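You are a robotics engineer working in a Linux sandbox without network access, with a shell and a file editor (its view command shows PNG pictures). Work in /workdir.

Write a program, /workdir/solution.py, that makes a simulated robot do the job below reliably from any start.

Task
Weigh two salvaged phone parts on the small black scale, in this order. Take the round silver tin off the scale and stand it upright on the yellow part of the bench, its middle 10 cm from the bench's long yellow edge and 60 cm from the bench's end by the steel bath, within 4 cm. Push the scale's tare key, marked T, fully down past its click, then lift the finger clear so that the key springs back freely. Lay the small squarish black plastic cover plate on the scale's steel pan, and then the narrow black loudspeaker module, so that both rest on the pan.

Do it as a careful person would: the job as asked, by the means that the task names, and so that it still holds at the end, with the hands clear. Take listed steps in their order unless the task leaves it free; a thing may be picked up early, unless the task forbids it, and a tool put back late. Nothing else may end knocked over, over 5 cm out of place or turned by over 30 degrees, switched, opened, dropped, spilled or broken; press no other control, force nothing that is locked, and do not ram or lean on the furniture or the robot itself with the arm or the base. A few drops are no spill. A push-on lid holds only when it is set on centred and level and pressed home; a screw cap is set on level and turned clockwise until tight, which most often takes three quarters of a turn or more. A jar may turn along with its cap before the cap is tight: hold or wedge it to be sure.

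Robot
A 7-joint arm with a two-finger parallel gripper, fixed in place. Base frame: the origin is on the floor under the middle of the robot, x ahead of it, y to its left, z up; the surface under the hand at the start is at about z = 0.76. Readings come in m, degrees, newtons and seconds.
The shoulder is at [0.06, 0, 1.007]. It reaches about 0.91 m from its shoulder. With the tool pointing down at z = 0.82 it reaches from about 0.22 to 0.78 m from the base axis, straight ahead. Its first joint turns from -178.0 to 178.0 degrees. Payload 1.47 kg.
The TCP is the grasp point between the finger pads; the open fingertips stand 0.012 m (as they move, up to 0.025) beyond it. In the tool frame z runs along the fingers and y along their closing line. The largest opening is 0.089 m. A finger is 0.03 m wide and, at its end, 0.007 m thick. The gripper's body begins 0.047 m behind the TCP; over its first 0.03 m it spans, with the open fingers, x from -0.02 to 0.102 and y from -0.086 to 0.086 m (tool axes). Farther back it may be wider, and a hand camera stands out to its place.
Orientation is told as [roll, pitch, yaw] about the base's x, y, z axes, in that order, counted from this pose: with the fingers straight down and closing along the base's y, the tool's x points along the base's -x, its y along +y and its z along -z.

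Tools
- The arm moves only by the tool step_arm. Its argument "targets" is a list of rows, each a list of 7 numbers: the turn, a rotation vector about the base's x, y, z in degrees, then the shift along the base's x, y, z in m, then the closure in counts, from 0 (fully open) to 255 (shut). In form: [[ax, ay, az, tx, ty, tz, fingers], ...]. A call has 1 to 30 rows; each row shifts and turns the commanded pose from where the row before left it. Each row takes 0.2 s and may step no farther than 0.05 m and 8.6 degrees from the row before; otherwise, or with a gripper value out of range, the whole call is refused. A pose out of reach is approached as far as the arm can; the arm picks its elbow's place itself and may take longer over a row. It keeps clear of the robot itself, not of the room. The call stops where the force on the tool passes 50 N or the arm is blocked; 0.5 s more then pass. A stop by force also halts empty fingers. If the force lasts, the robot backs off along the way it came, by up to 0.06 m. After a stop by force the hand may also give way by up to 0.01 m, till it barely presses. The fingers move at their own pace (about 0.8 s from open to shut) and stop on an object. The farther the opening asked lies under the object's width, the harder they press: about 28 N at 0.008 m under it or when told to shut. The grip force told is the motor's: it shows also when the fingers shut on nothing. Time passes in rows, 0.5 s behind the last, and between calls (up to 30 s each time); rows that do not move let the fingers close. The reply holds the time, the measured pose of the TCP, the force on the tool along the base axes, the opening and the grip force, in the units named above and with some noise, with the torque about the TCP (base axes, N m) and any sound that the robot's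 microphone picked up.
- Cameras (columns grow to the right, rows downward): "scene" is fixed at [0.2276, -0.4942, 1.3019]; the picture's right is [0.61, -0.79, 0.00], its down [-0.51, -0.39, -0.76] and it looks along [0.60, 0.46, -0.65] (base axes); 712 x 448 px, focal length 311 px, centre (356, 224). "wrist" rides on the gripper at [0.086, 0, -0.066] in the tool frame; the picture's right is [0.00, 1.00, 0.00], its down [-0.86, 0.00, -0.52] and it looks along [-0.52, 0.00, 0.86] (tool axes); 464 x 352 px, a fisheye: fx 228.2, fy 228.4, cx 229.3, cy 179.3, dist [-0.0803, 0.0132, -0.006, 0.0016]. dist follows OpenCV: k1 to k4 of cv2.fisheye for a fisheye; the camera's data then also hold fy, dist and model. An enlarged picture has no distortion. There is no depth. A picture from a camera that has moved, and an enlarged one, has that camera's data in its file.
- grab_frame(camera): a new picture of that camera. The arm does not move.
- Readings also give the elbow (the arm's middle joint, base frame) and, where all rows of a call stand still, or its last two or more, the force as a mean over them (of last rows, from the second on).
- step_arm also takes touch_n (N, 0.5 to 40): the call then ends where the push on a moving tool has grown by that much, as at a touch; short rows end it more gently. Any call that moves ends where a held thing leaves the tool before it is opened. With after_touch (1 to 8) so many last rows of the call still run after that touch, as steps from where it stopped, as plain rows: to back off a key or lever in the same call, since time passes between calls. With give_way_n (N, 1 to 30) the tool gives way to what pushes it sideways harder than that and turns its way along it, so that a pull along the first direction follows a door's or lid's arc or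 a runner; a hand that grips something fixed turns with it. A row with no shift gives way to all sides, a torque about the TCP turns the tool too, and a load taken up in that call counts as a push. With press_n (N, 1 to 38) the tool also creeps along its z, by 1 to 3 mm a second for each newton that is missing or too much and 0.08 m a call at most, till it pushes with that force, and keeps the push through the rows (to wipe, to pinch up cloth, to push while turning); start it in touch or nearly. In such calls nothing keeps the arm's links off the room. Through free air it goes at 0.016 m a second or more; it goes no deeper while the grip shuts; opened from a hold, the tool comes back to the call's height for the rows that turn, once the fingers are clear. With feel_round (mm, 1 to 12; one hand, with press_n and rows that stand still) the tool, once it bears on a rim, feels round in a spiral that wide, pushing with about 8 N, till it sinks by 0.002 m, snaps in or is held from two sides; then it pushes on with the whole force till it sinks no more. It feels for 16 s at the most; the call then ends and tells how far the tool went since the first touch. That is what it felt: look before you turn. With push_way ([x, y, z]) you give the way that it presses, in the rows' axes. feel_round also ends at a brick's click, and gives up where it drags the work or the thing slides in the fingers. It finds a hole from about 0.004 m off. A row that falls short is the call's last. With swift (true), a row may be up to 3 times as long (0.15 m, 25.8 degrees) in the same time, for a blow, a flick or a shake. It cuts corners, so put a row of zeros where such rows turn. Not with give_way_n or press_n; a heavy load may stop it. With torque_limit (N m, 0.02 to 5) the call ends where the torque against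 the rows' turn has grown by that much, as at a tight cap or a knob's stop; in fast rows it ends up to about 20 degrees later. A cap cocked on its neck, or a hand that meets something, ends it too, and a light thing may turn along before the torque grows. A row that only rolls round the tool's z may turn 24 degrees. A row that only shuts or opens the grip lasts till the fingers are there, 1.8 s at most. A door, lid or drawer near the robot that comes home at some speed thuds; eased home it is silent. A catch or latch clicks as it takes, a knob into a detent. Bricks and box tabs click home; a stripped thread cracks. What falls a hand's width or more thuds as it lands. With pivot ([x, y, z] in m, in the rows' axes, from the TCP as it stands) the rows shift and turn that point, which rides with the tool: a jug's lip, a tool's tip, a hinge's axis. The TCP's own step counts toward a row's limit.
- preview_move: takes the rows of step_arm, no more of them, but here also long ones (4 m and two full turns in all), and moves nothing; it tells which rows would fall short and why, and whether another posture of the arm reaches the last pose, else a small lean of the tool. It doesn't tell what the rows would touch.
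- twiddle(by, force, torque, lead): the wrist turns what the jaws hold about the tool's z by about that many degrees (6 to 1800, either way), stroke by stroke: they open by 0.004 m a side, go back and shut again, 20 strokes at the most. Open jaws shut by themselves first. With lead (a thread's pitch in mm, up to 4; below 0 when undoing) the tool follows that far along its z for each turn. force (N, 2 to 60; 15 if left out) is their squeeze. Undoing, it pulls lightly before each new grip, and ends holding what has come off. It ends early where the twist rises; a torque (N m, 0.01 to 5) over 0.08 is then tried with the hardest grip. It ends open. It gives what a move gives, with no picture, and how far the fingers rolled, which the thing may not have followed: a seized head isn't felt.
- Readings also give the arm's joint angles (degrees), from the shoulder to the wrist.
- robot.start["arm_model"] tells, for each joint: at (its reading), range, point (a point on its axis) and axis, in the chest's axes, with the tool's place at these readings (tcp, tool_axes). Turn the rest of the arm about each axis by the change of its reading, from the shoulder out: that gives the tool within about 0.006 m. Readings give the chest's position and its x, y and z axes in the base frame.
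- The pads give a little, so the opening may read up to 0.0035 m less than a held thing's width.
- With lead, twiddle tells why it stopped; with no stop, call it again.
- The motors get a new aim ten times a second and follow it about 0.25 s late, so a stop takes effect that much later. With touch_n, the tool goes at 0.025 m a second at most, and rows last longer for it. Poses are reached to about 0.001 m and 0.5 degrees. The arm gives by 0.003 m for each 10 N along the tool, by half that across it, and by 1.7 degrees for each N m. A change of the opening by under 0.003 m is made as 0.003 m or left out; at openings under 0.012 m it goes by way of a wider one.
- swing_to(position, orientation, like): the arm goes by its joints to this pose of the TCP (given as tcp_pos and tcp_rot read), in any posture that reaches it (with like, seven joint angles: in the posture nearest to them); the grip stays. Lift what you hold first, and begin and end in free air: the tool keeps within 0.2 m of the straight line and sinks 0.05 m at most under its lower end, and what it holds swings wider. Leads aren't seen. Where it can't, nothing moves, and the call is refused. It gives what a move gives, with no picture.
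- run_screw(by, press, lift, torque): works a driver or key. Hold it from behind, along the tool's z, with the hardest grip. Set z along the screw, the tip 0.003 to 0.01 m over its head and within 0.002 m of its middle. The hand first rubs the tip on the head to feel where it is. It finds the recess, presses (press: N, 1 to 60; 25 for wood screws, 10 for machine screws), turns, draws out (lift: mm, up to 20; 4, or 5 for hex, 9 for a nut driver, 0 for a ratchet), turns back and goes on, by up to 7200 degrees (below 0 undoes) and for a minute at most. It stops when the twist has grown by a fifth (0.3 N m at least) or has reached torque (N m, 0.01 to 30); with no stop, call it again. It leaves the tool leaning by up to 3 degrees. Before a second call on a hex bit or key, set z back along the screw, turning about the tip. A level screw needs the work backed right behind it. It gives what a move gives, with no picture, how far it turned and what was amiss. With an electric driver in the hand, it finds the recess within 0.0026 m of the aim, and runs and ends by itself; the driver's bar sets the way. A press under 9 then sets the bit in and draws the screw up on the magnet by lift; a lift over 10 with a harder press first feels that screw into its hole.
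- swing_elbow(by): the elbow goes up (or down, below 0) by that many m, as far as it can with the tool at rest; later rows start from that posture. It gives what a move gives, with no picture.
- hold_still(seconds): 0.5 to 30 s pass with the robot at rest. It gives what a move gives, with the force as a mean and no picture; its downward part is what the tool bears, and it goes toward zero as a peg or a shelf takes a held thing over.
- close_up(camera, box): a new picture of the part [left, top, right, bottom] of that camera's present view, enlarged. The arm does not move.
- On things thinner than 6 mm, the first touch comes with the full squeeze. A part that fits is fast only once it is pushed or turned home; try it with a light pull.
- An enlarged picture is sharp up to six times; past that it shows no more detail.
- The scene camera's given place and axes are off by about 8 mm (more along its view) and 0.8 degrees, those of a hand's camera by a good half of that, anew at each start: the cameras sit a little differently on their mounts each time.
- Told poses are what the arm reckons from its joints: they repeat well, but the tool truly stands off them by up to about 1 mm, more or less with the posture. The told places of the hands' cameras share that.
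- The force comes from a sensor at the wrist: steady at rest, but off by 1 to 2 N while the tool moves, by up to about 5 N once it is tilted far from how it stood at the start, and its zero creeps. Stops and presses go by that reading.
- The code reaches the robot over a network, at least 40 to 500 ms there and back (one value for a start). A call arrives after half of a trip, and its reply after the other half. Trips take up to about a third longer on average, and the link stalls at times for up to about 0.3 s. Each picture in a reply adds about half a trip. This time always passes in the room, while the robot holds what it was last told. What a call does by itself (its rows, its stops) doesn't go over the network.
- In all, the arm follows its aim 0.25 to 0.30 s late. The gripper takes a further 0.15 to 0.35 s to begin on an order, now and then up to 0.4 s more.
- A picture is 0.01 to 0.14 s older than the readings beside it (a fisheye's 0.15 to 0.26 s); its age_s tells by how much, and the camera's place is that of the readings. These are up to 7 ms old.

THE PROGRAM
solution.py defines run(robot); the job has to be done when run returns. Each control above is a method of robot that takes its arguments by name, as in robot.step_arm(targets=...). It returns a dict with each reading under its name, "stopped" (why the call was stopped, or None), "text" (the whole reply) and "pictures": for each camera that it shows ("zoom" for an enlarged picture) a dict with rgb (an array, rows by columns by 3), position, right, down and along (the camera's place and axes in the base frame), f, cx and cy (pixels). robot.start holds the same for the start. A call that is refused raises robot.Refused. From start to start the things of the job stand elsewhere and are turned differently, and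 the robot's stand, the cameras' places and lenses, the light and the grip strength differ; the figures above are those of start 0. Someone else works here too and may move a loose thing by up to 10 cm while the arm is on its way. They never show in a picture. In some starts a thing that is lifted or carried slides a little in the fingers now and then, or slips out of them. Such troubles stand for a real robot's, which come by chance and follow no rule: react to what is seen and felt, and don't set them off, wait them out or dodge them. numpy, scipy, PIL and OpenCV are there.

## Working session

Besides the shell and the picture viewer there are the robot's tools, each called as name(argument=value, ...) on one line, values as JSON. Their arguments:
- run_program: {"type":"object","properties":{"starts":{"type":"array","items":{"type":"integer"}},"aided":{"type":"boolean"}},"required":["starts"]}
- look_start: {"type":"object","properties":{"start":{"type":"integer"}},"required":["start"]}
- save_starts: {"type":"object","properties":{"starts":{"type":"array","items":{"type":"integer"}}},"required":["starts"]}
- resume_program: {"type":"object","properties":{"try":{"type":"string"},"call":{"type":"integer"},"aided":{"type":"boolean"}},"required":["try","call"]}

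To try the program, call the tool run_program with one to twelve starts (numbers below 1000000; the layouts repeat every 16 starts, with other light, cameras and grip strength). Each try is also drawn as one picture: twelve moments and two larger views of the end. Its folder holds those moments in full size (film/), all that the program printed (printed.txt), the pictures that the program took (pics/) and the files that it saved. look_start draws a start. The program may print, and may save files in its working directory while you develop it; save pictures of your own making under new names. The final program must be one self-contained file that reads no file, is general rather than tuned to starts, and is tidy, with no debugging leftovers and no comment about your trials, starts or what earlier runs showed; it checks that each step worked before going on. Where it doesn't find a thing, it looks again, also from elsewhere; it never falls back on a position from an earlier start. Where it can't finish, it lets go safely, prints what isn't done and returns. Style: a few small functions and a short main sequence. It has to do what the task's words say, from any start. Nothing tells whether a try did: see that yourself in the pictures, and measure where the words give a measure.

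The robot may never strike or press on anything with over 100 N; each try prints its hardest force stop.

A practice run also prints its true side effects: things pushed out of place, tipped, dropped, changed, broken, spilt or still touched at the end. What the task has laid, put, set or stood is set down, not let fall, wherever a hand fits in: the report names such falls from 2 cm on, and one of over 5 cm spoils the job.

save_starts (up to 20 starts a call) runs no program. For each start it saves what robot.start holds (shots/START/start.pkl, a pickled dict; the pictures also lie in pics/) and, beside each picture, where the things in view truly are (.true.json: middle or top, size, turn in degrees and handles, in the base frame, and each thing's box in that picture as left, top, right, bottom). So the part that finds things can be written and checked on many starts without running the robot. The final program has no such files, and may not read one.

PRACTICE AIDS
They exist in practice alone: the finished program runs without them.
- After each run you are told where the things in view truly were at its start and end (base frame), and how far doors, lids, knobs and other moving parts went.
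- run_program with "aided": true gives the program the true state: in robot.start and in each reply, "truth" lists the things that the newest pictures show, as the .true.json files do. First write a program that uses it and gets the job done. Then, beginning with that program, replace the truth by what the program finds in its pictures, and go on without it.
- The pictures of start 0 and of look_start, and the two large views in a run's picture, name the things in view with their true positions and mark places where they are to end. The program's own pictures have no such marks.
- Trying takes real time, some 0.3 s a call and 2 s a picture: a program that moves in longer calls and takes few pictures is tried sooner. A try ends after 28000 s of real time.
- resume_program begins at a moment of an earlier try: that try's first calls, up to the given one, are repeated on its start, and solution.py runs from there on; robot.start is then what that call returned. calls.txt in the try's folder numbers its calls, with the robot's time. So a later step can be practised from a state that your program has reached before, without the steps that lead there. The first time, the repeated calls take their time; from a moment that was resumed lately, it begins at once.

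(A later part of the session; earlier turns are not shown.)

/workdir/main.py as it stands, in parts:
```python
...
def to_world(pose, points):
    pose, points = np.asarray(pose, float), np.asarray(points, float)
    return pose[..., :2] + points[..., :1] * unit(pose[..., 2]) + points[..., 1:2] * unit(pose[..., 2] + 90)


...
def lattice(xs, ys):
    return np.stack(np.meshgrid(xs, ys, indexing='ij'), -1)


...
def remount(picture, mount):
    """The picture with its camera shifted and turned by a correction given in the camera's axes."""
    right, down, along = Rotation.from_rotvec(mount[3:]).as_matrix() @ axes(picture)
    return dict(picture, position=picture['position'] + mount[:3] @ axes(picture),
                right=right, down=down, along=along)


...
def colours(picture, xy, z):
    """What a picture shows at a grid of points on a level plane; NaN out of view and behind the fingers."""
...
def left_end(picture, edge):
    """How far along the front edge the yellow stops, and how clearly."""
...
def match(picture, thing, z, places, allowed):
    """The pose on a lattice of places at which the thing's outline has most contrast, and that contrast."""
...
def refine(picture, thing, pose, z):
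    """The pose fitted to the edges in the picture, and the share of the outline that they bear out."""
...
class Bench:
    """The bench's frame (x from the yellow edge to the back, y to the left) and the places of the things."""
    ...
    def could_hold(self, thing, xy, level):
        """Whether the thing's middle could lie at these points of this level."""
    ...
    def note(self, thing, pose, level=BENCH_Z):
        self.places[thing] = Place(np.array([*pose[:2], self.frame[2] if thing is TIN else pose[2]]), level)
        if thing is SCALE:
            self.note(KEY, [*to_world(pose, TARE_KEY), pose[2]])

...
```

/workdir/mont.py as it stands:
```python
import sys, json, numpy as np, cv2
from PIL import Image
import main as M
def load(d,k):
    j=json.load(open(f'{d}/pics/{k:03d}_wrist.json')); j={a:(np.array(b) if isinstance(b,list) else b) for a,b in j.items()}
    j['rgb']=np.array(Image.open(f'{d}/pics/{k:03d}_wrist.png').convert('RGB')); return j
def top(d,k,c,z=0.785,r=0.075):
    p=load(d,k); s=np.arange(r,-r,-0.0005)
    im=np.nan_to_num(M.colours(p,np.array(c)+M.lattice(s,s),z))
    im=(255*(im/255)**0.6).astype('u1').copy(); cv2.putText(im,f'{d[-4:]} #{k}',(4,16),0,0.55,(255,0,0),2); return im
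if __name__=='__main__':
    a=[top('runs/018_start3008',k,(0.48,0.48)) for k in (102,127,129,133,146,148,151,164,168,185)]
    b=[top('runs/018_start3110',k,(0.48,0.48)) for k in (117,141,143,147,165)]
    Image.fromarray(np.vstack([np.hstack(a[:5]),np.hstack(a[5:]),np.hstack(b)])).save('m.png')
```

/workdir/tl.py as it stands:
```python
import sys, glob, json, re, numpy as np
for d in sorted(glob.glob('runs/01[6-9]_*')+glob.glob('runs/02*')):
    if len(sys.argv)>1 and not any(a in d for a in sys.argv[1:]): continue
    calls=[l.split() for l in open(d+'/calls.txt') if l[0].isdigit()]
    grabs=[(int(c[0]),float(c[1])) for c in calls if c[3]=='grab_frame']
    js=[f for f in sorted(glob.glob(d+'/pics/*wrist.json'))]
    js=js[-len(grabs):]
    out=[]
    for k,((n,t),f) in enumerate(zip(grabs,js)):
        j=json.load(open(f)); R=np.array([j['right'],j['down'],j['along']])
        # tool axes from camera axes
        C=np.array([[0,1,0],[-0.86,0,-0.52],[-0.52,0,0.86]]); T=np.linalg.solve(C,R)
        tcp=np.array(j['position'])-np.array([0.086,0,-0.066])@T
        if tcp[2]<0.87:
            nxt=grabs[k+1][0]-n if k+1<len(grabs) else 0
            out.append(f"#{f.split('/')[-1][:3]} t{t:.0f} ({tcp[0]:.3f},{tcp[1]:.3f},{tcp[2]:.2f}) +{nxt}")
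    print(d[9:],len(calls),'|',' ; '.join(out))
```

View /workdir/runs/025_start5009/film.png

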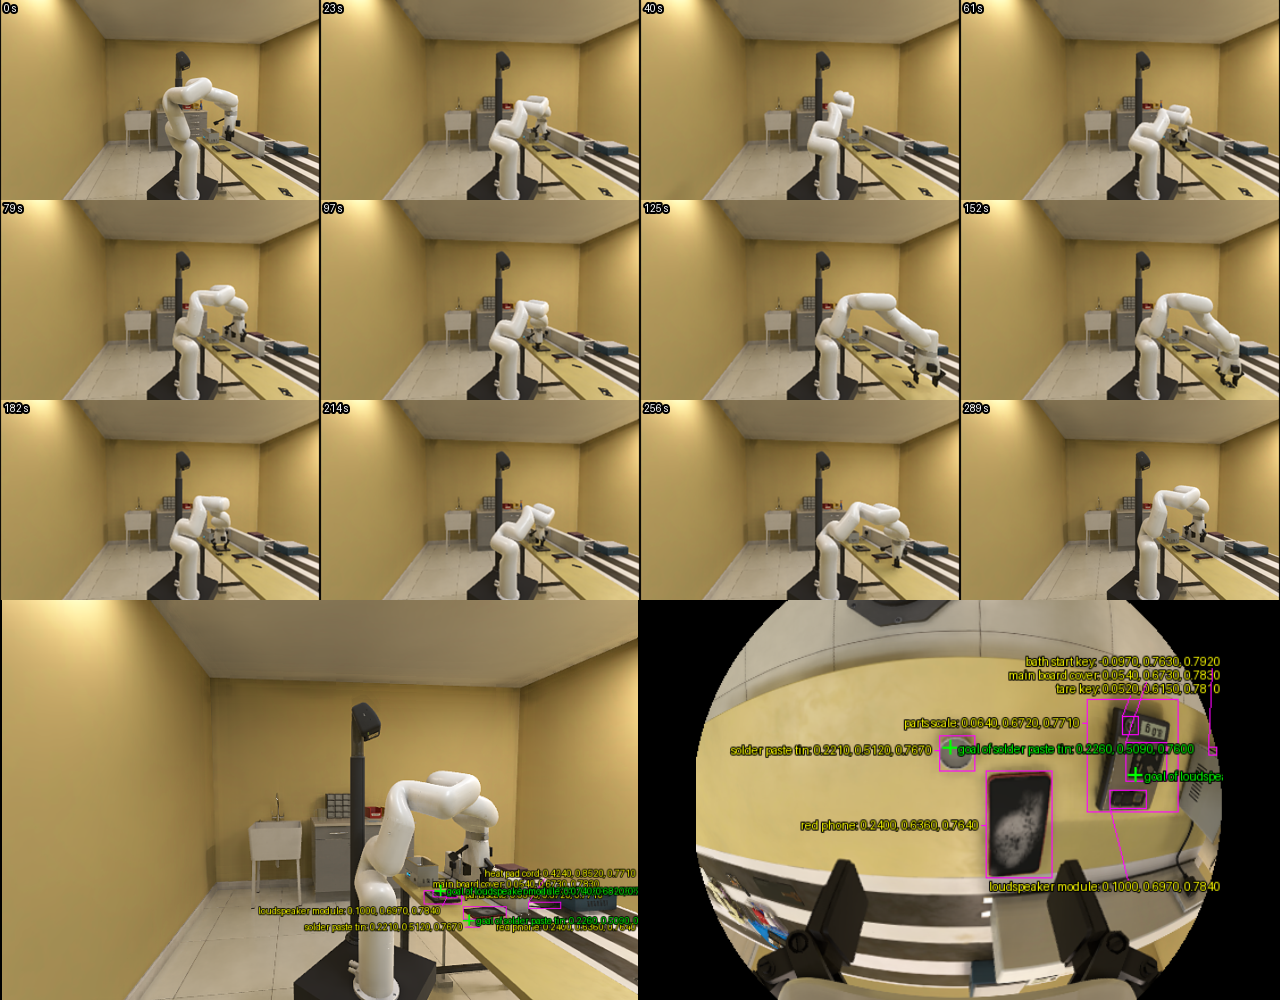

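```bash
cd /workdir && python - <<'E'
from mont import *
import glob
d='runs/026_start5017'
ks=sorted(int(f.split('/')[-1][:3]) for f in glob.glob(d+'/pics/*wrist.png')); print(ks)
sel=[(k,(0.484,0.48),0.796) for k in ks if 32<=k<=45]+[(k,(0.471,0.255),0.774) for k in ks if 60<k<72 or k>146]
ims=[]
for k,c,z in sel:
    p=load(d,k); st=np.arange(-0.025,0.025,0.001); pl=np.array(c)+M.lattice(st,st)
    s,pose=M.match(p,M.TIN,z,pl,np.ones(pl.shape[:2],bool))
    o=M.is_plain; M.is_plain=lambda g:np.ones(g.shape,bool); s2,pose2=M.match(p,M.TIN,z,pl,np.ones(pl.shape[:2],bool)); M.is_plain=o
    print(k,round(float(s),3),round(float(s2),3), None if pose is None else M.refine(p,M.TIN,pose,z)[1])
    ims.append(top(d,k,c,z,0.035))
while len(ims)%7: ims.append(ims[0]*0)
Image.fromarray(np.vstack([np.hstack(ims[i:i+7]) for i in range(0,len(ims),7)])).save('m.png')
E
```

```text
[0, 4, 7, 10, 12, 15, 17, 20, 22, 26, 28, 31, 34, 36, 38, 41, 45, 66, 68, 71, 73, 76, 93, 97, 118, 121, 124, 143, 145, 147, 150, 152, 154]
34 0.1 0.1 1.0
36 0.132 0.132 1.0
38 0.19 0.19 1.0
41 0.126 0.126 1.0
45 0.512 0.512 1.0
66 0.184 0.184 1.0
68 0.195 0.195 1.0
71 0.196 0.196 1.0
147 0.196 0.196 1.0
150 0.208 0.208 1.0
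152 0.179 0.179 1.0
154 0.23 0.23 1.0
```

View /workdir/m.png

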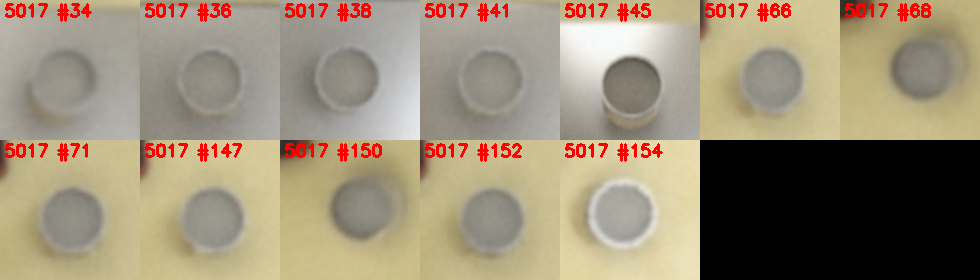

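```bash
cd /workdir && python - <<'E'
from mont import *
np.set_printoptions(precision=3,suppress=True)
d='runs/026_start5017'
b=M.Bench(np.array([0.37,0.85,0.])); b.calibrated=True
b.note(M.SCALE,[0.47,0.48,0]); b.note(M.PHONE,[0.57,0.33,4])
ims=[]
for k,c in ((66,(0.471,0.255)),(68,None),(71,(0.471,0.255)),(73,(0.471,0.255)),(147,(0.471,0.255))):
    p=load(d,k); c=np.array(c) if c else last
    st=np.arange(-0.15,0.15,0.001); pl=c+M.lattice(st,st); res=[]
    for lv in (M.BENCH_Z,M.PAN_Z):
        al=b.could_hold(M.TIN,pl,lv)
        if al.any():
            s,pose=M.match(p,M.TIN,lv+0.014,pl,al); res.append((round(float(s),3),lv,pose))
    print(k,p['position'],res); last=max(res,key=lambda r:r[0])[2][:2]
    im=top(d,k,c,0.774,0.15); u,v=(0.15-(last-c))[::-1]/0.0005; cv2.circle(im,(int(u),int(v)),36,(255,0,255),2); ims.append(cv2.resize(im,(400,400)))
Image.fromarray(np.hstack(ims[:4])).save('m.png')
E
```

```text
66 [0.385 0.256 1.016] [(0.184, 0.76, array([0.468, 0.253, 0.   ]))]
68 [0.519 0.11  1.016] [(0.195, 0.76, array([0.471, 0.25 , 0.   ]))]
71 [0.383 0.256 1.016] [(0.196, 0.76, array([0.468, 0.254, 0.   ]))]
73 [0.444 0.336 1.016] [(0.235, 0.76, array([0.469, 0.258, 0.   ]))]
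147 [0.385 0.255 1.017] [(0.196, 0.76, array([0.467, 0.253, 0.   ]))]
```

View /workdir/m.png

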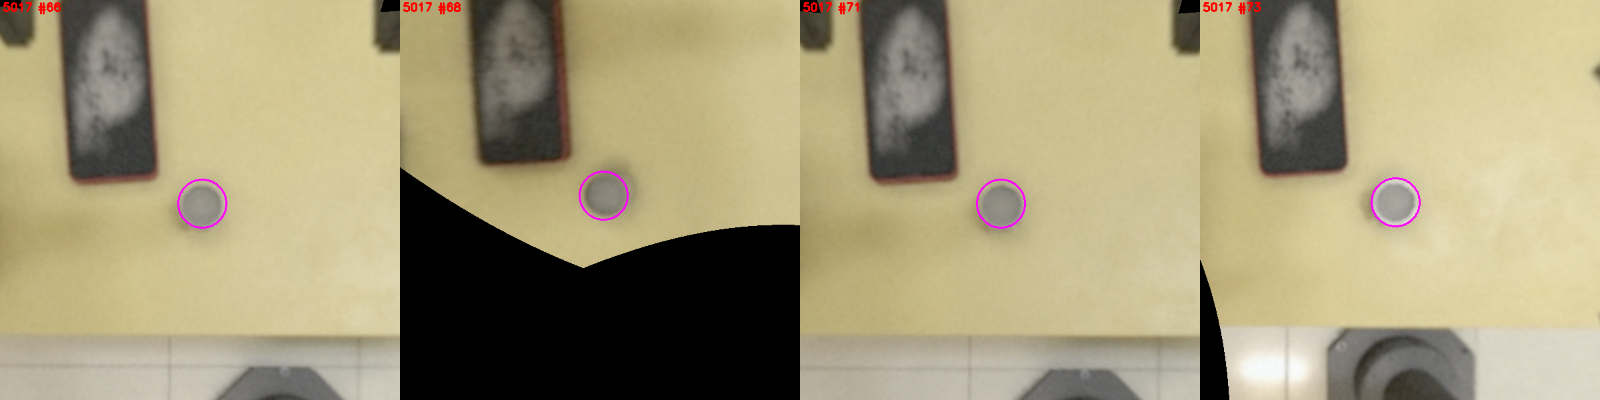

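```bash
cd /workdir && python - <<'E'
from mont import *
import glob
g=M.lattice(np.arange(0,0.6,0.005),np.arange(-0.7,0.7,0.005)); acc=[]
for d in sorted(glob.glob('runs/01[678]_*')+glob.glob('runs/02[56]_*')):
    ks=sorted(int(f.split('/')[-1][:3]) for f in glob.glob(d+'/pics/*wrist.png'))[:12]
    P=[load(d,k) for k in ks]; p=P[0]
    im=np.quantile([q['rgb'].mean(-1) for q in P],0.85,axis=0).astype('f')
    n=cv2.remap(im,(p['cx']+p['f']*g[...,1]).astype('f'),(p['cy']+p['fy']*g[...,0]).astype('f'),cv2.INTER_LINEAR)
    acc.append(n<0.6*np.median(n[:20]))
A=np.array(acc); U=A.sum(0)
for i in range(16,112,6):
    xs=abs(g[i,:,1])[U[i]>0]; xm=abs(g[i,:,1])[U[i]>len(A)/2]
    print(f'y {g[i,0,0]:.2f} min|x| any {xs.min() if len(xs) else 9:.2f} typical {xm.min() if len(xm) else 9:.2f}')
print(len(A))
E
```

```text
y 0.08 min|x| any 9.00 typical 9.00
y 0.11 min|x| any 9.00 typical 9.00
y 0.14 min|x| any 0.39 typical 9.00
y 0.17 min|x| any 0.35 typical 9.00
y 0.20 min|x| any 0.32 typical 9.00
y 0.23 min|x| any 0.31 typical 0.39
y 0.26 min|x| any 0.30 typical 0.38
y 0.29 min|x| any 0.29 typical 0.37
y 0.32 min|x| any 0.29 typical 0.36
y 0.35 min|x| any 0.28 typical 0.35
y 0.38 min|x| any 0.29 typical 0.35
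y 0.41 min|x| any 0.28 typical 0.35
y 0.44 min|x| any 0.09 typical 0.36
y 0.47 min|x| any 0.31 typical 0.37
y 0.50 min|x| any 0.32 typical 0.38
y 0.53 min|x| any 0.32 typical 0.38
40
```

```bash
cd /workdir && sed -i 's/((y \* zoom > 0.2) \& (abs(x \* zoom) > 0.38))/((y * zoom > 0.16) \& (abs(x * zoom) > 0.32))/' main.py && diff main_v5.py main.py; cat > t14.py <<'E'
import glob,re,pickle,numpy as np,main as N,main_v5 as O,collections
T={t.name:t for t in (N.SCALE,N.PHONE,N.TIN,N.COVER,N.SPEAKER)}
cnt=collections.Counter(); ends=[]
num=r'[-+]?\d*\.?\d+(?:e[-+]?\d+)?'
for f in sorted(glob.glob('runs/0*/trace.txt')):
    try: L={e['n']:e for e in pickle.load(open(f.replace('trace.txt','log.pkl'),'rb'))}
    except Exception: continue
    n=None; edge=None
    for l in open(f):
        m=re.match(r'(\d+) LOOK',l)
        if m: n=int(m[1]); continue
        if l.startswith('front_edge') and 'array' in l: edge=np.array([float(x) for x in re.findall(num,l[l.index('array'):l.index('])')])])
        if n not in L or 'mount' not in L[n]: continue
        if l.startswith('left_end'):
            p=N.remount(L[n]['pic'],L[n]['mount']); a,b=O.left_end(p,edge),N.left_end(p,edge); ends.append((a[0],b[0],a[1]-b[1]))
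        m=re.match(r'\s+see (scale|phone|tin|cover plate|loudspeaker) ([\d.]+) True .*pose=array\(\[(.*?)\]\), level=(?:np.float64\()?([\d.]+)',l)
        if m:
            th=T[m[1]]; pose=np.array([float(x) for x in m[3].split(',')]); p=N.remount(L[n]['pic'],L[n]['mount'])
            c=N.colours(p,N.to_world(pose,th.points+2*th.grain*th.normals)[None],float(m[4])+th.size[2])
            cnt[m[1],m[2],'hidden' if np.isnan(c).any() else 'ok']+=1
for k in sorted(cnt): print(k,cnt[k])
E=np.array(ends); print(len(E),'ends changed',(abs(E[:,0]-E[:,1])>1e-6).sum(),'min new',E[:,1].min(),'min old',E[:,0].min(),'max shift',abs(E[:,2]).max())
E
python t14.py
```

```text
137c137
<         hidden = (angle > 1.05) | ((y * zoom > 0.2) & (abs(x * zoom) > 0.38)) | (y * zoom > 0.55)
---
>         hidden = (angle > 1.05) | ((y * zoom > 0.16) & (abs(x * zoom) > 0.32)) | (y * zoom > 0.55)
('cover plate', '0.015', 'ok') 94
('cover plate', '0.15', 'ok') 270
('cover plate', '0.16', 'hidden') 12
('cover plate', '0.16', 'ok') 73
('loudspeaker', '0.015', 'ok') 86
('loudspeaker', '0.15', 'ok') 186
('loudspeaker', '0.16', 'hidden') 12
('loudspeaker', '0.16', 'ok') 118
('phone', '0.16', 'hidden') 25
('phone', '0.16', 'ok') 78
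('scale', '0.02', 'ok') 98
('scale', '0.03', 'ok') 383
('scale', '0.15', 'ok') 563
('tin', '0.015', 'ok') 78
('tin', '0.15', 'ok') 249
74 ends changed 0 min new 0.20273703336715698 min old 0.20273703336715698 max shift 0.0
```

```bash
cd /workdir && sed -e "s/cnt\[m\[1\],m\[2\],'hidden' if np.isnan(c).any() else 'ok'\]+=1/cnt[f,m[1],m[2]]+=int(not np.isnan(c).any())/" -e "s/^for k in sorted(cnt): print(k,cnt\[k\])/print([k for k in cnt if cnt[k]==0], sum(k[2]=='0.16' for k in cnt))/" t14.py > t15.py && python t15.py; cp main.py main_v6.py; cp main.py solution.py; python -c "import solution; print([s%16 for s in range(7008,7024)])"
```

```text
[('runs/007_start0/trace.txt', 'phone', '0.16'), ('runs/007_start0/trace.txt', 'cover plate', '0.16'), ('runs/007_start0/trace.txt', 'loudspeaker', '0.16'), ('runs/008_start17/trace.txt', 'phone', '0.16'), ('runs/008_start17/trace.txt', 'cover plate', '0.16'), ('runs/008_start17/trace.txt', 'loudspeaker', '0.16'), ('runs/008_start20/trace.txt', 'phone', '0.16'), ('runs/008_start20/trace.txt', 'cover plate', '0.16'), ('runs/008_start20/trace.txt', 'loudspeaker', '0.16'), ('runs/008_start21/trace.txt', 'phone', '0.16'), ('runs/008_start21/trace.txt', 'cover plate', '0.16'), ('runs/008_start21/trace.txt', 'loudspeaker', '0.16'), ('runs/008_start24/trace.txt', 'phone', '0.16'), ('runs/008_start24/trace.txt', 'cover plate', '0.16'), ('runs/008_start24/trace.txt', 'loudspeaker', '0.16'), ('runs/008_start25/trace.txt', 'phone', '0.16'), ('runs/008_start25/trace.txt', 'cover plate', '0.16'), ('runs/008_start25/trace.txt', 'loudspeaker', '0.16'), ('runs/008_start30/trace.txt', 'phone', '0.16'), ('runs/008_start30/trace.txt', 'cover plate', '0.16'), ('runs/008_start30/trace.txt', 'loudspeaker', '0.16')] 222
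74 ends changed 0 min new 0.20273703336715698 min old 0.20273703336715698 max shift 0.0
[0, 1, 2, 3, 4, 5, 6, 7, 8, 9, 10, 11, 12, 13, 14, 15]
```

run_program(starts=[7008,7009,7010,7011,7012,7013,7014,7015], aided=false)

```text
start 7008: the program ran to its end; ended at 204 s after 108 calls; force stops 0; side effects: none; picture: runs/027_start7008/film.png
truly, at the start (base frame, m): solder paste tin middle [0.484, 0.48, 0.789], turned 90.0 degrees; yellow bench top top [0.51, -0.3, 0.76], turned 90.0 degrees; tare key middle [0.421, 0.448, 0.781], slid to -0.0 (shut 0.0, open 0.002); main board cover middle [0.485, 0.111, 0.761], turned -134.0 degrees; scale pan top [0.484, 0.48, 0.782], turned 90.0 degrees; loudspeaker module middle [0.437, 0.383, 0.762], turned 89.0 degrees; red phone middle [0.57, 0.33, 0.764], turned 94.0 degrees; parts scale middle [0.47, 0.48, 0.771], turned -90.0 degrees; bath start key middle [0.421, 0.658, 0.792], slid to -0.0 (shut 0.0, open 0.002)
truly, at the end (base frame, m): solder paste tin middle [0.469, 0.252, 0.767], turned 88.0 degrees; yellow bench top top [0.51, -0.3, 0.76], turned 90.0 degrees; tare key middle [0.421, 0.448, 0.781], slid to -0.0 (shut 0.0, open 0.002); main board cover middle [0.476, 0.499, 0.783], turned -12.0 degrees; scale pan top [0.484, 0.48, 0.782], turned 90.0 degrees; loudspeaker module middle [0.473, 0.451, 0.784], turned 95.0 degrees; red phone middle [0.57, 0.33, 0.764], turned 94.0 degrees; parts scale middle [0.47, 0.48, 0.771], turned -90.0 degrees; bath start key middle [0.421, 0.658, 0.792], slid to -0.0 (shut 0.0, open 0.002)
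truly, parts that move: tare key slides from 0 (shut) to 2 (open) mm: -0 at the start, -0 to 1.5 on the way, -0 at the end; bath start key slides from 0 (shut) to 2 (open) mm: -0 at the start, -0 to -0 on the way, -0 at the end
Done.

start 7009: the program ran to its end; ended at 221 s after 110 calls; force stops 0; side effects: none; picture: runs/027_start7009/film.png
truly, at the start (base frame, m): solder paste tin middle [0.074, 0.682, 0.789], turned 135.0 degrees; yellow bench top top [0.643, 0.148, 0.76], turned 135.0 degrees; tare key middle [0.052, 0.614, 0.781], slid to -0.0 (shut 0.0, open 0.002); main board cover middle [0.481, 0.323, 0.761], turned -81.0 degrees; scale pan top [0.074, 0.682, 0.782], turned 135.0 degrees; loudspeaker module middle [0.346, 0.534, 0.762], turned -81.0 degrees; parts scale middle [0.064, 0.672, 0.771], turned -45.0 degrees; red phone middle [0.24, 0.636, 0.764], turned 139.0 degrees
truly, at the end (base frame, m): solder paste tin middle [0.225, 0.511, 0.767], turned 134.0 degrees; yellow bench top top [0.643, 0.148, 0.76], turned 135.0 degrees; tare key middle [0.052, 0.615, 0.781], slid to -0.0 (shut 0.0, open 0.002); main board cover middle [0.054, 0.689, 0.783], turned 34.0 degrees; scale pan top [0.074, 0.682, 0.782], turned 135.0 degrees; loudspeaker module middle [0.089, 0.654, 0.784], turned -41.0 degrees; red phone middle [0.24, 0.636, 0.764], turned 139.0 degrees; parts scale middle [0.064, 0.672, 0.771], turned -45.0 degrees; bath start key middle [-0.097, 0.763, 0.792], slid to -0.0 (shut 0.0, open 0.002)
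truly, parts that move: tare key slides from 0 (shut) to 2 (open) mm: -0 at the start, -0 to 1.5 on the way, -0 at the end; bath start key slides from 0 (shut) to 2 (open) mm: -0 at the start, -0 to -0 on the way, -0 at the end; pull ring turns from -18 (shut) to 194 (open) degrees: -0.3 at the start, -0.3 to -0.3 on the way, -0.3 at the end
Done.

start 7010: the program ran to its end; ended at 202 s after 108 calls; force stops 0; side effects: none; picture: runs/027_start7010/film.png
truly, at the start (base frame, m): solder paste tin middle [0.074, 0.682, 0.789], turned 135.0 degrees; yellow bench top top [0.643, 0.148, 0.76], turned 135.0 degrees; tare key middle [0.052, 0.614, 0.781], slid to -0.0 (shut 0.0, open 0.002); main board cover middle [0.413, 0.438, 0.761], turned 144.0 degrees; scale pan top [0.074, 0.682, 0.782], turned 135.0 degrees; loudspeaker module middle [0.243, 0.439, 0.762], turned -146.0 degrees
truly, at the end (base frame, m): solder paste tin middle [0.223, 0.512, 0.767], turned 135.0 degrees; yellow bench top top [0.643, 0.148, 0.76], turned 135.0 degrees; tare key middle [0.052, 0.615, 0.781], slid to -0.0 (shut 0.0, open 0.002); main board cover middle [0.057, 0.694, 0.783], turned -147.0 degrees; scale pan top [0.074, 0.682, 0.782], turned 135.0 degrees; loudspeaker module middle [0.088, 0.653, 0.784], turned -40.0 degrees; red phone middle [0.24, 0.636, 0.764], turned 139.0 degrees; parts scale middle [0.064, 0.672, 0.771], turned -45.0 degrees; heat pad plug middle [0.362, 0.8, 0.845], turned 135.0 degrees; battery charger plug middle [0.263, 0.899, 0.845], turned 135.0 degrees; heat pad cord middle [0.424, 0.852, 0.771]; bath start key middle [-0.097, 0.763, 0.792], slid to -0.0 (shut 0.0, open 0.002)
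truly, parts that move: tare key slides from 0 (shut) to 2 (open) mm: -0 at the start, -0 to 1.5 on the way, -0 at the end; bath start key slides from 0 (shut) to 2 (open) mm: -0 at the start, -0 to -0 on the way, -0 at the end
Done.

start 7011: the program ran to its end; ended at 266 s after 119 calls; force stops 0; side effects: none; picture: runs/027_start7011/film.png
truly, at the start (base frame, m): solder paste tin middle [0.074, 0.682, 0.789], turned 135.0 degrees; yellow bench top top [0.643, 0.148, 0.76], turned 135.0 degrees; tare key middle [0.052, 0.614, 0.781], slid to -0.0 (shut 0.0, open 0.002); main board cover middle [0.379, 0.492, 0.761], turned -19.0 degrees; scale pan top [0.074, 0.682, 0.782], turned 135.0 degrees; loudspeaker module middle [0.371, 0.633, 0.762], turned 26.0 degrees; parts scale middle [0.064, 0.672, 0.771], turned -45.0 degrees; red phone middle [0.24, 0.636, 0.764], turned 139.0 degrees
truly, at the end (base frame, m): solder paste tin middle [0.222, 0.512, 0.767], turned 136.0 degrees; yellow bench top top [0.643, 0.148, 0.76], turned 135.0 degrees; tare key middle [0.052, 0.615, 0.781], slid to -0.0 (shut 0.0, open 0.002); main board cover middle [0.051, 0.687, 0.783], turned 33.0 degrees; scale pan top [0.074, 0.682, 0.782], turned 135.0 degrees; loudspeaker module middle [0.092, 0.668, 0.784], turned -39.0 degrees; red phone middle [0.24, 0.636, 0.764], turned 139.0 degrees; parts scale middle [0.064, 0.672, 0.771], turned -45.0 degrees; heat pad cord middle [0.424, 0.852, 0.771]; bath start key middle [-0.097, 0.763, 0.792], slid to -0.0 (shut 0.0, open 0.002)
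truly, parts that move: tare key slides from 0 (shut) to 2 (open) mm: -0 at the start, -0 to 1.5 on the way, -0 at the end; bath start key slides from 0 (shut) to 2 (open) mm: -0 at the start, -0 to -0 on the way, -0 at the end
Done.

start 7012: the program ran to its end; ended at 202 s after 104 calls; force stops 0; side effects: none; picture: runs/027_start7012/film.png
truly, at the start (base frame, m): solder paste tin middle [0.484, 0.48, 0.789], turned 90.0 degrees; yellow bench top top [0.51, -0.3, 0.76], turned 90.0 degrees; tare key middle [0.421, 0.448, 0.781], slid to -0.0 (shut 0.0, open 0.002); main board cover middle [0.41, 0.094, 0.761], turned -54.0 degrees; scale pan top [0.484, 0.48, 0.782], turned 90.0 degrees; loudspeaker module middle [0.515, 0.19, 0.762], turned 137.0 degrees
truly, at the end (base frame, m): solder paste tin middle [0.469, 0.256, 0.767], turned 90.0 degrees; yellow bench top top [0.51, -0.3, 0.76], turned 90.0 degrees; tare key middle [0.421, 0.448, 0.781], slid to -0.0 (shut 0.0, open 0.002); main board cover middle [0.475, 0.503, 0.783], turned -22.0 degrees; scale pan top [0.484, 0.48, 0.782], turned 90.0 degrees; loudspeaker module middle [0.473, 0.451, 0.784], turned -85.0 degrees; red phone middle [0.57, 0.33, 0.764], turned 94.0 degrees; parts scale middle [0.47, 0.48, 0.771], turned -90.0 degrees; heat pad plug middle [0.772, 0.36, 0.845], turned 90.0 degrees; battery charger plug middle [0.772, 0.5, 0.845], turned 90.0 degrees; heat pad cord middle [0.852, 0.353, 0.771]; bath start key middle [0.421, 0.658, 0.792], slid to -0.0 (shut 0.0, open 0.002)
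truly, parts that move: tare key slides from 0 (shut) to 2 (open) mm: -0 at the start, -0 to 1.5 on the way, -0 at the end; bath start key slides from 0 (shut) to 2 (open) mm: -0 at the start, -0 to -0 on the way, -0 at the end
Done.

start 7013: the program ran to its end; ended at 233 s after 112 calls; force stops 0; side effects: none; picture: runs/027_start7013/film.png
truly, at the start (base frame, m): solder paste tin middle [0.109, 0.717, 0.789], turned 135.0 degrees; yellow bench top top [0.679, 0.184, 0.76], turned 135.0 degrees; tare key middle [0.087, 0.65, 0.781], slid to -0.0 (shut 0.0, open 0.002); main board cover middle [0.395, 0.374, 0.761], turned 162.0 degrees; scale pan top [0.109, 0.717, 0.782], turned 135.0 degrees; loudspeaker module middle [0.292, 0.583, 0.762], turned 26.0 degrees; parts scale middle [0.099, 0.707, 0.771], turned -45.0 degrees; red phone middle [0.276, 0.672, 0.764], turned 139.0 degrees; bath start key middle [-0.061, 0.798, 0.792], slid to -0.0 (shut 0.0, open 0.002)
truly, at the end (base frame, m): solder paste tin middle [0.249, 0.546, 0.767], turned 135.0 degrees; yellow bench top top [0.679, 0.184, 0.76], turned 135.0 degrees; tare key middle [0.087, 0.65, 0.781], slid to -0.0 (shut 0.0, open 0.002); main board cover middle [0.089, 0.728, 0.783], turned -146.0 degrees; scale pan top [0.109, 0.717, 0.782], turned 135.0 degrees; loudspeaker module middle [0.124, 0.694, 0.784], turned 139.0 degrees; red phone middle [0.276, 0.672, 0.764], turned 139.0 degrees; parts scale middle [0.099, 0.707, 0.771], turned -45.0 degrees; bath start key middle [-0.061, 0.798, 0.792], slid to -0.0 (shut 0.0, open 0.002)
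truly, parts that move: tare key slides from 0 (shut) to 2 (open) mm: -0 at the start, -0 to 1.5 on the way, -0 at the end; bath start key slides from 0 (shut) to 2 (open) mm: -0 at the start, -0 to -0 on the way, -0 at the end
Done.

start 7014: the program ran to its end; ended at 202 s after 108 calls; force stops 0; side effects: none; picture: runs/027_start7014/film.png
truly, at the start (base frame, m): solder paste tin middle [0.484, 0.48, 0.789], turned 90.0 degrees; yellow bench top top [0.51, -0.3, 0.76], turned 90.0 degrees; tare key middle [0.421, 0.448, 0.781], slid to -0.0 (shut 0.0, open 0.002); main board cover middle [0.629, 0.052, 0.761], turned 175.0 degrees; scale pan top [0.484, 0.48, 0.782], turned 90.0 degrees; loudspeaker module middle [0.608, 0.42, 0.762], turned 97.0 degrees; red phone middle [0.57, 0.33, 0.764], turned 94.0 degrees; parts scale middle [0.47, 0.48, 0.771], turned -90.0 degrees; display panel middle [0.746, -0.131, 0.761], turned 91.0 degrees
truly, at the end (base frame, m): solder paste tin middle [0.47, 0.254, 0.767], turned 90.0 degrees; yellow bench top top [0.51, -0.3, 0.76], turned 90.0 degrees; tare key middle [0.421, 0.448, 0.781], slid to -0.0 (shut 0.0, open 0.002); main board cover middle [0.475, 0.501, 0.783], turned -12.0 degrees; scale pan top [0.484, 0.48, 0.782], turned 90.0 degrees; loudspeaker module middle [0.475, 0.452, 0.784], turned 95.0 degrees; red phone middle [0.57, 0.33, 0.764], turned 94.0 degrees; parts scale middle [0.47, 0.48, 0.771], turned -90.0 degrees; bath start key middle [0.421, 0.658, 0.792], slid to -0.0 (shut 0.0, open 0.002)
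truly, parts that move: tare key slides from 0 (shut) to 2 (open) mm: -0 at the start, -0 to 1.5 on the way, -0 at the end; bath start key slides from 0 (shut) to 2 (open) mm: -0 at the start, -0 to -0 on the way, -0 at the end; tweezer leaf turns from 0 (shut) to 4 (open) degrees: -0 at the start, -0 to -0 on the way, -0 at the end
Done.

start 7015: the program ran to its end; ended at 265 s after 121 calls; force stops 0; side effects: none; picture: runs/027_start7015/film.png
truly, at the start (base frame, m): solder paste tin middle [0.074, 0.682, 0.789], turned 135.0 degrees; yellow bench top top [0.643, 0.148, 0.76], turned 135.0 degrees; tare key middle [0.052, 0.614, 0.781], slid to -0.0 (shut 0.0, open 0.002); main board cover middle [0.475, 0.44, 0.761], turned 93.0 degrees; scale pan top [0.074, 0.682, 0.782], turned 135.0 degrees; loudspeaker module middle [0.324, 0.527, 0.762], turned 38.0 degrees
truly, at the end (base frame, m): solder paste tin middle [0.223, 0.511, 0.767], turned -137.0 degrees; yellow bench top top [0.643, 0.148, 0.76], turned 135.0 degrees; tare key middle [0.052, 0.615, 0.781], slid to -0.0 (shut 0.0, open 0.002); main board cover middle [0.055, 0.692, 0.783], turned -145.0 degrees; scale pan top [0.074, 0.682, 0.782], turned 135.0 degrees; loudspeaker module middle [0.09, 0.656, 0.784], turned 140.0 degrees; red phone middle [0.24, 0.636, 0.764], turned 139.0 degrees; parts scale middle [0.064, 0.672, 0.771], turned -45.0 degrees; heat pad cord middle [0.424, 0.852, 0.771]; bath start key middle [-0.097, 0.763, 0.792], slid to -0.0 (shut 0.0, open 0.002)
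truly, parts that move: tare key slides from 0 (shut) to 2 (open) mm: -0 at the start, -0 to 1.5 on the way, -0 at the end; bath start key slides from 0 (shut) to 2 (open) mm: -0 at the start, -0 to -0 on the way, -0 at the end; pull ring turns from -18 (shut) to 194 (open) degrees: -0.3 at the start, -0.3 to -0.3 on the way, -0.3 at the end
Done.
```

run_program(starts=[7016,7017,7018,7019,7020,7021,7022,7023], aided=false)

```text
start 7016: the program ran to its end; ended at 211 s after 113 calls; force stops 0; side effects: none; picture: runs/028_start7016/film.png
truly, at the start (base frame, m): solder paste tin middle [0.038, 0.717, 0.789], turned 135.0 degrees; yellow bench top top [0.608, 0.184, 0.76], turned 135.0 degrees; tare key middle [0.016, 0.65, 0.781], slid to -0.0 (shut 0.0, open 0.002); main board cover middle [0.461, 0.39, 0.761], turned -3.0 degrees; scale pan top [0.038, 0.717, 0.782], turned 135.0 degrees; loudspeaker module middle [0.266, 0.596, 0.762], turned -54.0 degrees
truly, at the end (base frame, m): solder paste tin middle [0.185, 0.547, 0.767], turned 134.0 degrees; yellow bench top top [0.608, 0.184, 0.76], turned 135.0 degrees; tare key middle [0.016, 0.65, 0.781], slid to -0.0 (shut 0.0, open 0.002); main board cover middle [0.019, 0.724, 0.783], turned 34.0 degrees; scale pan top [0.038, 0.717, 0.782], turned 135.0 degrees; loudspeaker module middle [0.061, 0.696, 0.784], turned -41.0 degrees; red phone middle [0.205, 0.672, 0.764], turned 139.0 degrees; parts scale middle [0.028, 0.707, 0.771], turned -45.0 degrees; heat pad plug middle [0.327, 0.836, 0.845], turned 135.0 degrees; battery charger plug middle [0.228, 0.935, 0.845], turned 135.0 degrees; heat pad cord middle [0.389, 0.887, 0.771]; bath start key middle [-0.132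, 0.798, 0.792], slid to -0.0 (shut 0.0, open 0.002)
truly, parts that move: tare key slides from 0 (shut) to 2 (open) mm: -0 at the start, -0 to 1.5 on the way, -0 at the end; bath start key slides from 0 (shut) to 2 (open) mm: -0 at the start, -0 to -0 on the way, -0 at the end
Done.

start 7017: the program ran to its end; ended at 220 s after 122 calls; force stops 0; side effects: none; picture: runs/028_start7017/film.png
truly, at the start (base frame, m): solder paste tin middle [0.484, 0.48, 0.789], turned 90.0 degrees; yellow bench top top [0.51, -0.3, 0.76], turned 90.0 degrees; tare key middle [0.421, 0.448, 0.781], slid to -0.0 (shut 0.0, open 0.002); main board cover middle [0.581, 0.057, 0.761], turned -65.0 degrees; scale pan top [0.484, 0.48, 0.782], turned 90.0 degrees; loudspeaker module middle [0.601, 0.511, 0.762], turned 132.0 degrees; red phone middle [0.57, 0.33, 0.764], turned 94.0 degrees
truly, at the end (base frame, m): solder paste tin middle [0.471, 0.254, 0.767], turned 90.0 degrees; yellow bench top top [0.51, -0.3, 0.76], turned 90.0 degrees; tare key middle [0.421, 0.448, 0.781], slid to -0.0 (shut 0.0, open 0.002); main board cover middle [0.472, 0.503, 0.783], turned -11.0 degrees; scale pan top [0.484, 0.48, 0.782], turned 90.0 degrees; loudspeaker module middle [0.475, 0.453, 0.784], turned 94.0 degrees; red phone middle [0.57, 0.33, 0.764], turned 94.0 degrees; parts scale middle [0.47, 0.48, 0.771], turned -90.0 degrees; bath start key middle [0.421, 0.658, 0.792], slid to -0.0 (shut 0.0, open 0.002)
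truly, parts that move: tare key slides from 0 (shut) to 2 (open) mm: -0 at the start, -0 to 1.5 on the way, -0 at the end; bath start key slides from 0 (shut) to 2 (open) mm: -0 at the start, -0 to -0 on the way, -0 at the end
Done.

start 7018: the program ran to its end; ended at 211 s after 111 calls; force stops 0; side effects: none; picture: runs/028_start7018/film.png
truly, at the start (base frame, m): solder paste tin middle [0.109, 0.717, 0.789], turned 135.0 degrees; yellow bench top top [0.679, 0.184, 0.76], turned 135.0 degrees; tare key middle [0.087, 0.65, 0.781], slid to -0.0 (shut 0.0, open 0.002); main board cover middle [0.444, 0.317, 0.761], turned 94.0 degrees; scale pan top [0.109, 0.717, 0.782], turned 135.0 degrees; loudspeaker module middle [0.309, 0.412, 0.762], turned 107.0 degrees; parts scale middle [0.099, 0.707, 0.771], turned -45.0 degrees; bath start key middle [-0.061, 0.798, 0.792], slid to -0.0 (shut 0.0, open 0.002)
truly, at the end (base frame, m): solder paste tin middle [0.255, 0.551, 0.767], turned 135.0 degrees; yellow bench top top [0.679, 0.184, 0.76], turned 135.0 degrees; tare key middle [0.087, 0.65, 0.781], slid to -0.0 (shut 0.0, open 0.002); main board cover middle [0.089, 0.729, 0.783], turned -146.0 degrees; scale pan top [0.109, 0.717, 0.782], turned 135.0 degrees; loudspeaker module middle [0.124, 0.694, 0.784], turned 140.0 degrees; red phone middle [0.276, 0.672, 0.764], turned 139.0 degrees; parts scale middle [0.099, 0.707, 0.771], turned -45.0 degrees; bath start key middle [-0.061, 0.798, 0.792], slid to -0.0 (shut 0.0, open 0.002); heat pad cord middle [0.459, 0.887, 0.771]
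truly, parts that move: tare key slides from 0 (shut) to 2 (open) mm: -0 at the start, -0 to 1.5 on the way, -0 at the end; bath start key slides from 0 (shut) to 2 (open) mm: -0 at the start, -0 to -0 on the way, -0 at the end
Done.

start 7019: the program ran to its end; ended at 263 s after 129 calls; force stops 0; side effects: none; picture: runs/028_start7019/film.png
truly, at the start (base frame, m): solder paste tin middle [0.484, 0.48, 0.789], turned 90.0 degrees; yellow bench top top [0.51, -0.3, 0.76], turned 90.0 degrees; tare key middle [0.421, 0.448, 0.781], slid to -0.0 (shut 0.0, open 0.002); main board cover middle [0.638, 0.007, 0.761], turned 128.0 degrees; scale pan top [0.484, 0.48, 0.782], turned 90.0 degrees; loudspeaker module middle [0.599, 0.195, 0.762], turned -13.0 degrees; red phone middle [0.57, 0.33, 0.764], turned 94.0 degrees; parts scale middle [0.47, 0.48, 0.771], turned -90.0 degrees
truly, at the end (base frame, m): solder paste tin middle [0.469, 0.256, 0.767], turned 90.0 degrees; yellow bench top top [0.51, -0.3, 0.76], turned 90.0 degrees; tare key middle [0.421, 0.448, 0.781], slid to -0.0 (shut 0.0, open 0.002); main board cover middle [0.475, 0.5, 0.783], turned 169.0 degrees; scale pan top [0.484, 0.48, 0.782], turned 90.0 degrees; loudspeaker module middle [0.476, 0.451, 0.784], turned 95.0 degrees; red phone middle [0.57, 0.33, 0.764], turned 94.0 degrees; parts scale middle [0.47, 0.48, 0.771], turned -90.0 degrees; bath start key middle [0.421, 0.658, 0.792], slid to -0.0 (shut 0.0, open 0.002)
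truly, parts that move: tare key slides from 0 (shut) to 2 (open) mm: -0 at the start, -0 to 1.5 on the way, -0 at the end; bath start key slides from 0 (shut) to 2 (open) mm: -0 at the start, -0 to -0 on the way, -0 at the end; tweezer leaf turns from 0 (shut) to 4 (open) degrees: -0 at the start, -0 to -0 on the way, -0 at the end; swivel cap turns from 0 (shut) to 360 (open) degrees: 0.1 at the start, 0.1 to 0.1 on the way, 0.1 at the end
Done.

start 7020: the program ran to its end; ended at 198 s after 111 calls; force stops 0; side effects: none; picture: runs/028_start7020/film.png
truly, at the start (base frame, m): solder paste tin middle [0.038, 0.717, 0.789], turned 135.0 degrees; yellow bench top top [0.608, 0.184, 0.76], turned 135.0 degrees; tare key middle [0.016, 0.65, 0.781], slid to -0.0 (shut 0.0, open 0.002); main board cover middle [0.42, 0.304, 0.761], turned 64.0 degrees; scale pan top [0.038, 0.717, 0.782], turned 135.0 degrees; loudspeaker module middle [0.242, 0.564, 0.762], turned 27.0 degrees; parts scale middle [0.028, 0.707, 0.771], turned -45.0 degrees
truly, at the end (base frame, m): solder paste tin middle [0.182, 0.551, 0.767], turned 135.0 degrees; yellow bench top top [0.608, 0.184, 0.76], turned 135.0 degrees; tare key middle [0.016, 0.65, 0.781], slid to -0.0 (shut 0.0, open 0.002); main board cover middle [0.019, 0.73, 0.783], turned -146.0 degrees; scale pan top [0.038, 0.717, 0.782], turned 135.0 degrees; loudspeaker module middle [0.054, 0.695, 0.784], turned 140.0 degrees; red phone middle [0.205, 0.672, 0.764], turned 139.0 degrees; parts scale middle [0.028, 0.707, 0.771], turned -45.0 degrees; bath start key middle [-0.132, 0.798, 0.792], slid to -0.0 (shut 0.0, open 0.002)
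truly, parts that move: tare key slides from 0 (shut) to 2 (open) mm: -0 at the start, -0 to 1.5 on the way, -0 at the end; bath start key slides from 0 (shut) to 2 (open) mm: -0 at the start, -0 to -0 on the way, -0 at the end
Done.

start 7021: the program ran to its end; ended at 230 s after 123 calls; force stops 0; side effects: none; picture: runs/028_start7021/film.png
truly, at the start (base frame, m): solder paste tin middle [0.484, 0.48, 0.789], turned 90.0 degrees; yellow bench top top [0.51, -0.3, 0.76], turned 90.0 degrees; main board cover middle [0.512, 0.061, 0.761], turned 54.0 degrees; scale pan top [0.484, 0.48, 0.782], turned 90.0 degrees; loudspeaker module middle [0.465, 0.184, 0.762], turned -7.0 degrees; parts scale middle [0.47, 0.48, 0.771], turned -90.0 degrees; red phone middle [0.57, 0.33, 0.764], turned 94.0 degrees
truly, at the end (base frame, m): solder paste tin middle [0.47, 0.256, 0.767], turned 90.0 degrees; yellow bench top top [0.51, -0.3, 0.76], turned 90.0 degrees; tare key middle [0.421, 0.448, 0.781], slid to -0.0 (shut 0.0, open 0.002); main board cover middle [0.481, 0.502, 0.783], turned 169.0 degrees; scale pan top [0.484, 0.48, 0.782], turned 90.0 degrees; loudspeaker module middle [0.479, 0.452, 0.784], turned 95.0 degrees; red phone middle [0.57, 0.33, 0.764], turned 94.0 degrees; parts scale middle [0.47, 0.48, 0.771], turned -90.0 degrees; heat pad cord middle [0.852, 0.353, 0.771]; bath start key middle [0.421, 0.658, 0.792], slid to -0.0 (shut 0.0, open 0.002)
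truly, parts that move: tare key slides from 0 (shut) to 2 (open) mm: -0 at the start, -0 to 1.5 on the way, -0 at the end; bath start key slides from 0 (shut) to 2 (open) mm: -0 at the start, -0 to -0 on the way, -0 at the end
Done.

start 7022: the program ran to its end; ended at 222 s after 111 calls; force stops 0; side effects: none; picture: runs/028_start7022/film.png
truly, at the start (base frame, m): solder paste tin middle [0.038, 0.717, 0.789], turned 135.0 degrees; yellow bench top top [0.608, 0.184, 0.76], turned 135.0 degrees; tare key middle [0.016, 0.65, 0.781], slid to -0.0 (shut 0.0, open 0.002); main board cover middle [0.324, 0.474, 0.761], turned -4.0 degrees; scale pan top [0.038, 0.717, 0.782], turned 135.0 degrees; loudspeaker module middle [0.098, 0.533, 0.762], turned -162.0 degrees; red phone middle [0.205, 0.672, 0.764], turned 139.0 degrees; parts scale middle [0.028, 0.707, 0.771], turned -45.0 degrees
truly, at the end (base frame, m): solder paste tin middle [0.183, 0.551, 0.767], turned 135.0 degrees; yellow bench top top [0.608, 0.184, 0.76], turned 135.0 degrees; tare key middle [0.016, 0.65, 0.781], slid to -0.0 (shut 0.0, open 0.002); main board cover middle [0.018, 0.727, 0.783], turned 34.0 degrees; scale pan top [0.038, 0.717, 0.782], turned 135.0 degrees; loudspeaker module middle [0.053, 0.69, 0.784], turned -40.0 degrees; red phone middle [0.205, 0.672, 0.764], turned 139.0 degrees; parts scale middle [0.028, 0.707, 0.771], turned -45.0 degrees; bath start key middle [-0.132, 0.798, 0.792], slid to -0.0 (shut 0.0, open 0.002)
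truly, parts that move: tare key slides from 0 (shut) to 2 (open) mm: -0 at the start, -0 to 1.5 on the way, -0 at the end; bath start key slides from 0 (shut) to 2 (open) mm: -0 at the start, -0 to -0 on the way, -0 at the end
Done.

start 7023: the program ran to its end; ended at 240 s after 140 calls; force stops 0; side effects: none; picture: runs/028_start7023/film.png
truly, at the start (base frame, m): solder paste tin middle [0.484, 0.48, 0.789], turned 90.0 degrees; yellow bench top top [0.51, -0.3, 0.76], turned 90.0 degrees; tare key middle [0.421, 0.448, 0.781], slid to -0.0 (shut 0.0, open 0.002); main board cover middle [0.536, 0.108, 0.761], turned 114.0 degrees; scale pan top [0.484, 0.48, 0.782], turned 90.0 degrees; loudspeaker module middle [0.424, 0.376, 0.762], turned -107.0 degrees; display panel middle [0.746, -0.131, 0.761], turned 91.0 degrees; red phone middle [0.57, 0.33, 0.764], turned 94.0 degrees
truly, at the end (base frame, m): solder paste tin middle [0.47, 0.255, 0.767], turned 90.0 degrees; yellow bench top top [0.51, -0.3, 0.76], turned 90.0 degrees; tare key middle [0.421, 0.448, 0.781], slid to -0.0 (shut 0.0, open 0.002); main board cover middle [0.48, 0.502, 0.783], turned 168.0 degrees; scale pan top [0.484, 0.48, 0.782], turned 90.0 degrees; loudspeaker module middle [0.476, 0.451, 0.784], turned -85.0 degrees; red phone middle [0.57, 0.33, 0.764], turned 94.0 degrees; parts scale middle [0.47, 0.48, 0.771], turned -90.0 degrees; bath start key middle [0.421, 0.658, 0.792], slid to -0.0 (shut 0.0, open 0.002)
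truly, parts that move: tare key slides from 0 (shut) to 2 (open) mm: -0 at the start, -0 to 1.5 on the way, -0 at the end; bath start key slides from 0 (shut) to 2 (open) mm: -0 at the start, -0 to -0 on the way, -0 at the end
Done.
```

```bash
cd /workdir && python tl.py 027_ 028_; cmp main.py solution.py && echo same
```

```text
start7008 108 | #039 t52 (0.484,0.479,0.85) +16 ; #085 t126 (0.486,0.109,0.82) +17 ; #111 t171 (0.438,0.383,0.83) +16
start7009 110 | #039 t53 (0.073,0.680,0.85) +16 ; #085 t128 (0.479,0.321,0.82) +18 ; #113 t181 (0.345,0.533,0.82) +17
start7010 108 | #038 t50 (0.073,0.680,0.85) +16 ; #084 t119 (0.411,0.438,0.82) +17 ; #111 t168 (0.242,0.439,0.83) +16
start7011 119 | #039 t57 (0.072,0.682,0.85) +16 ; #085 t136 (0.379,0.493,0.82) +17 ; #125 t220 (0.347,0.600,0.82) +17
start7012 104 | #037 t50 (0.483,0.482,0.85) +16 ; #083 t120 (0.410,0.095,0.82) +13 ; #105 t164 (0.515,0.191,0.83) +17
start7013 112 | #040 t57 (0.110,0.719,0.85) +16 ; #090 t140 (0.394,0.376,0.82) +17 ; #118 t195 (0.290,0.584,0.82) +16
start7014 108 | #040 t53 (0.485,0.482,0.85) +16 ; #083 t124 (0.629,0.053,0.82) +18 ; #112 t170 (0.607,0.421,0.82) +16
start7015 121 | #040 t60 (0.074,0.682,0.84) +4 ; #052 t79 (0.039,0.661,0.84) +16 ; #100 t163 (0.475,0.443,0.82) +18 ; #128 t221 (0.323,0.529,0.83) +17
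start7016 113 | #037 t50 (0.040,0.718,0.85) +16 ; #088 t124 (0.465,0.390,0.83) +18 ; #116 t174 (0.266,0.595,0.83) +17
start7017 122 | #037 t48 (0.485,0.481,0.84) +16 ; #083 t116 (0.582,0.058,0.82) +12 ; #101 t144 (0.547,0.081,0.82) +17 ; #128 t188 (0.604,0.511,0.83) +16
start7018 111 | #037 t49 (0.106,0.718,0.85) +16 ; #086 t123 (0.442,0.318,0.83) +18 ; #114 t174 (0.306,0.413,0.83) +17
start7019 129 | #041 t58 (0.483,0.480,0.85) +16 ; #089 t135 (0.635,0.009,0.82) +12 ; #110 t168 (0.576,0.039,0.82) +17 ; #137 t222 (0.597,0.195,0.83) +17
start7020 111 | #038 t46 (0.039,0.719,0.85) +16 ; #086 t116 (0.421,0.307,0.83) +18 ; #114 t166 (0.241,0.566,0.83) +16
start7021 123 | #037 t47 (0.485,0.482,0.84) +16 ; #081 t114 (0.515,0.063,0.82) +12 ; #102 t148 (0.478,0.104,0.82) +17 ; #128 t195 (0.466,0.187,0.82) +17
start7022 111 | #041 t57 (0.040,0.719,0.85) +16 ; #089 t134 (0.326,0.475,0.82) +17 ; #117 t185 (0.098,0.535,0.83) +16
start7023 140 | #040 t54 (0.484,0.480,0.85) +16 ; #085 t118 (0.535,0.109,0.82) +11 ; #104 t145 (0.496,0.069,0.82) +12 ; #122 t173 (0.418,0.237,0.82) +17 ; #147 t212 (0.425,0.375,0.82) +16
same
```

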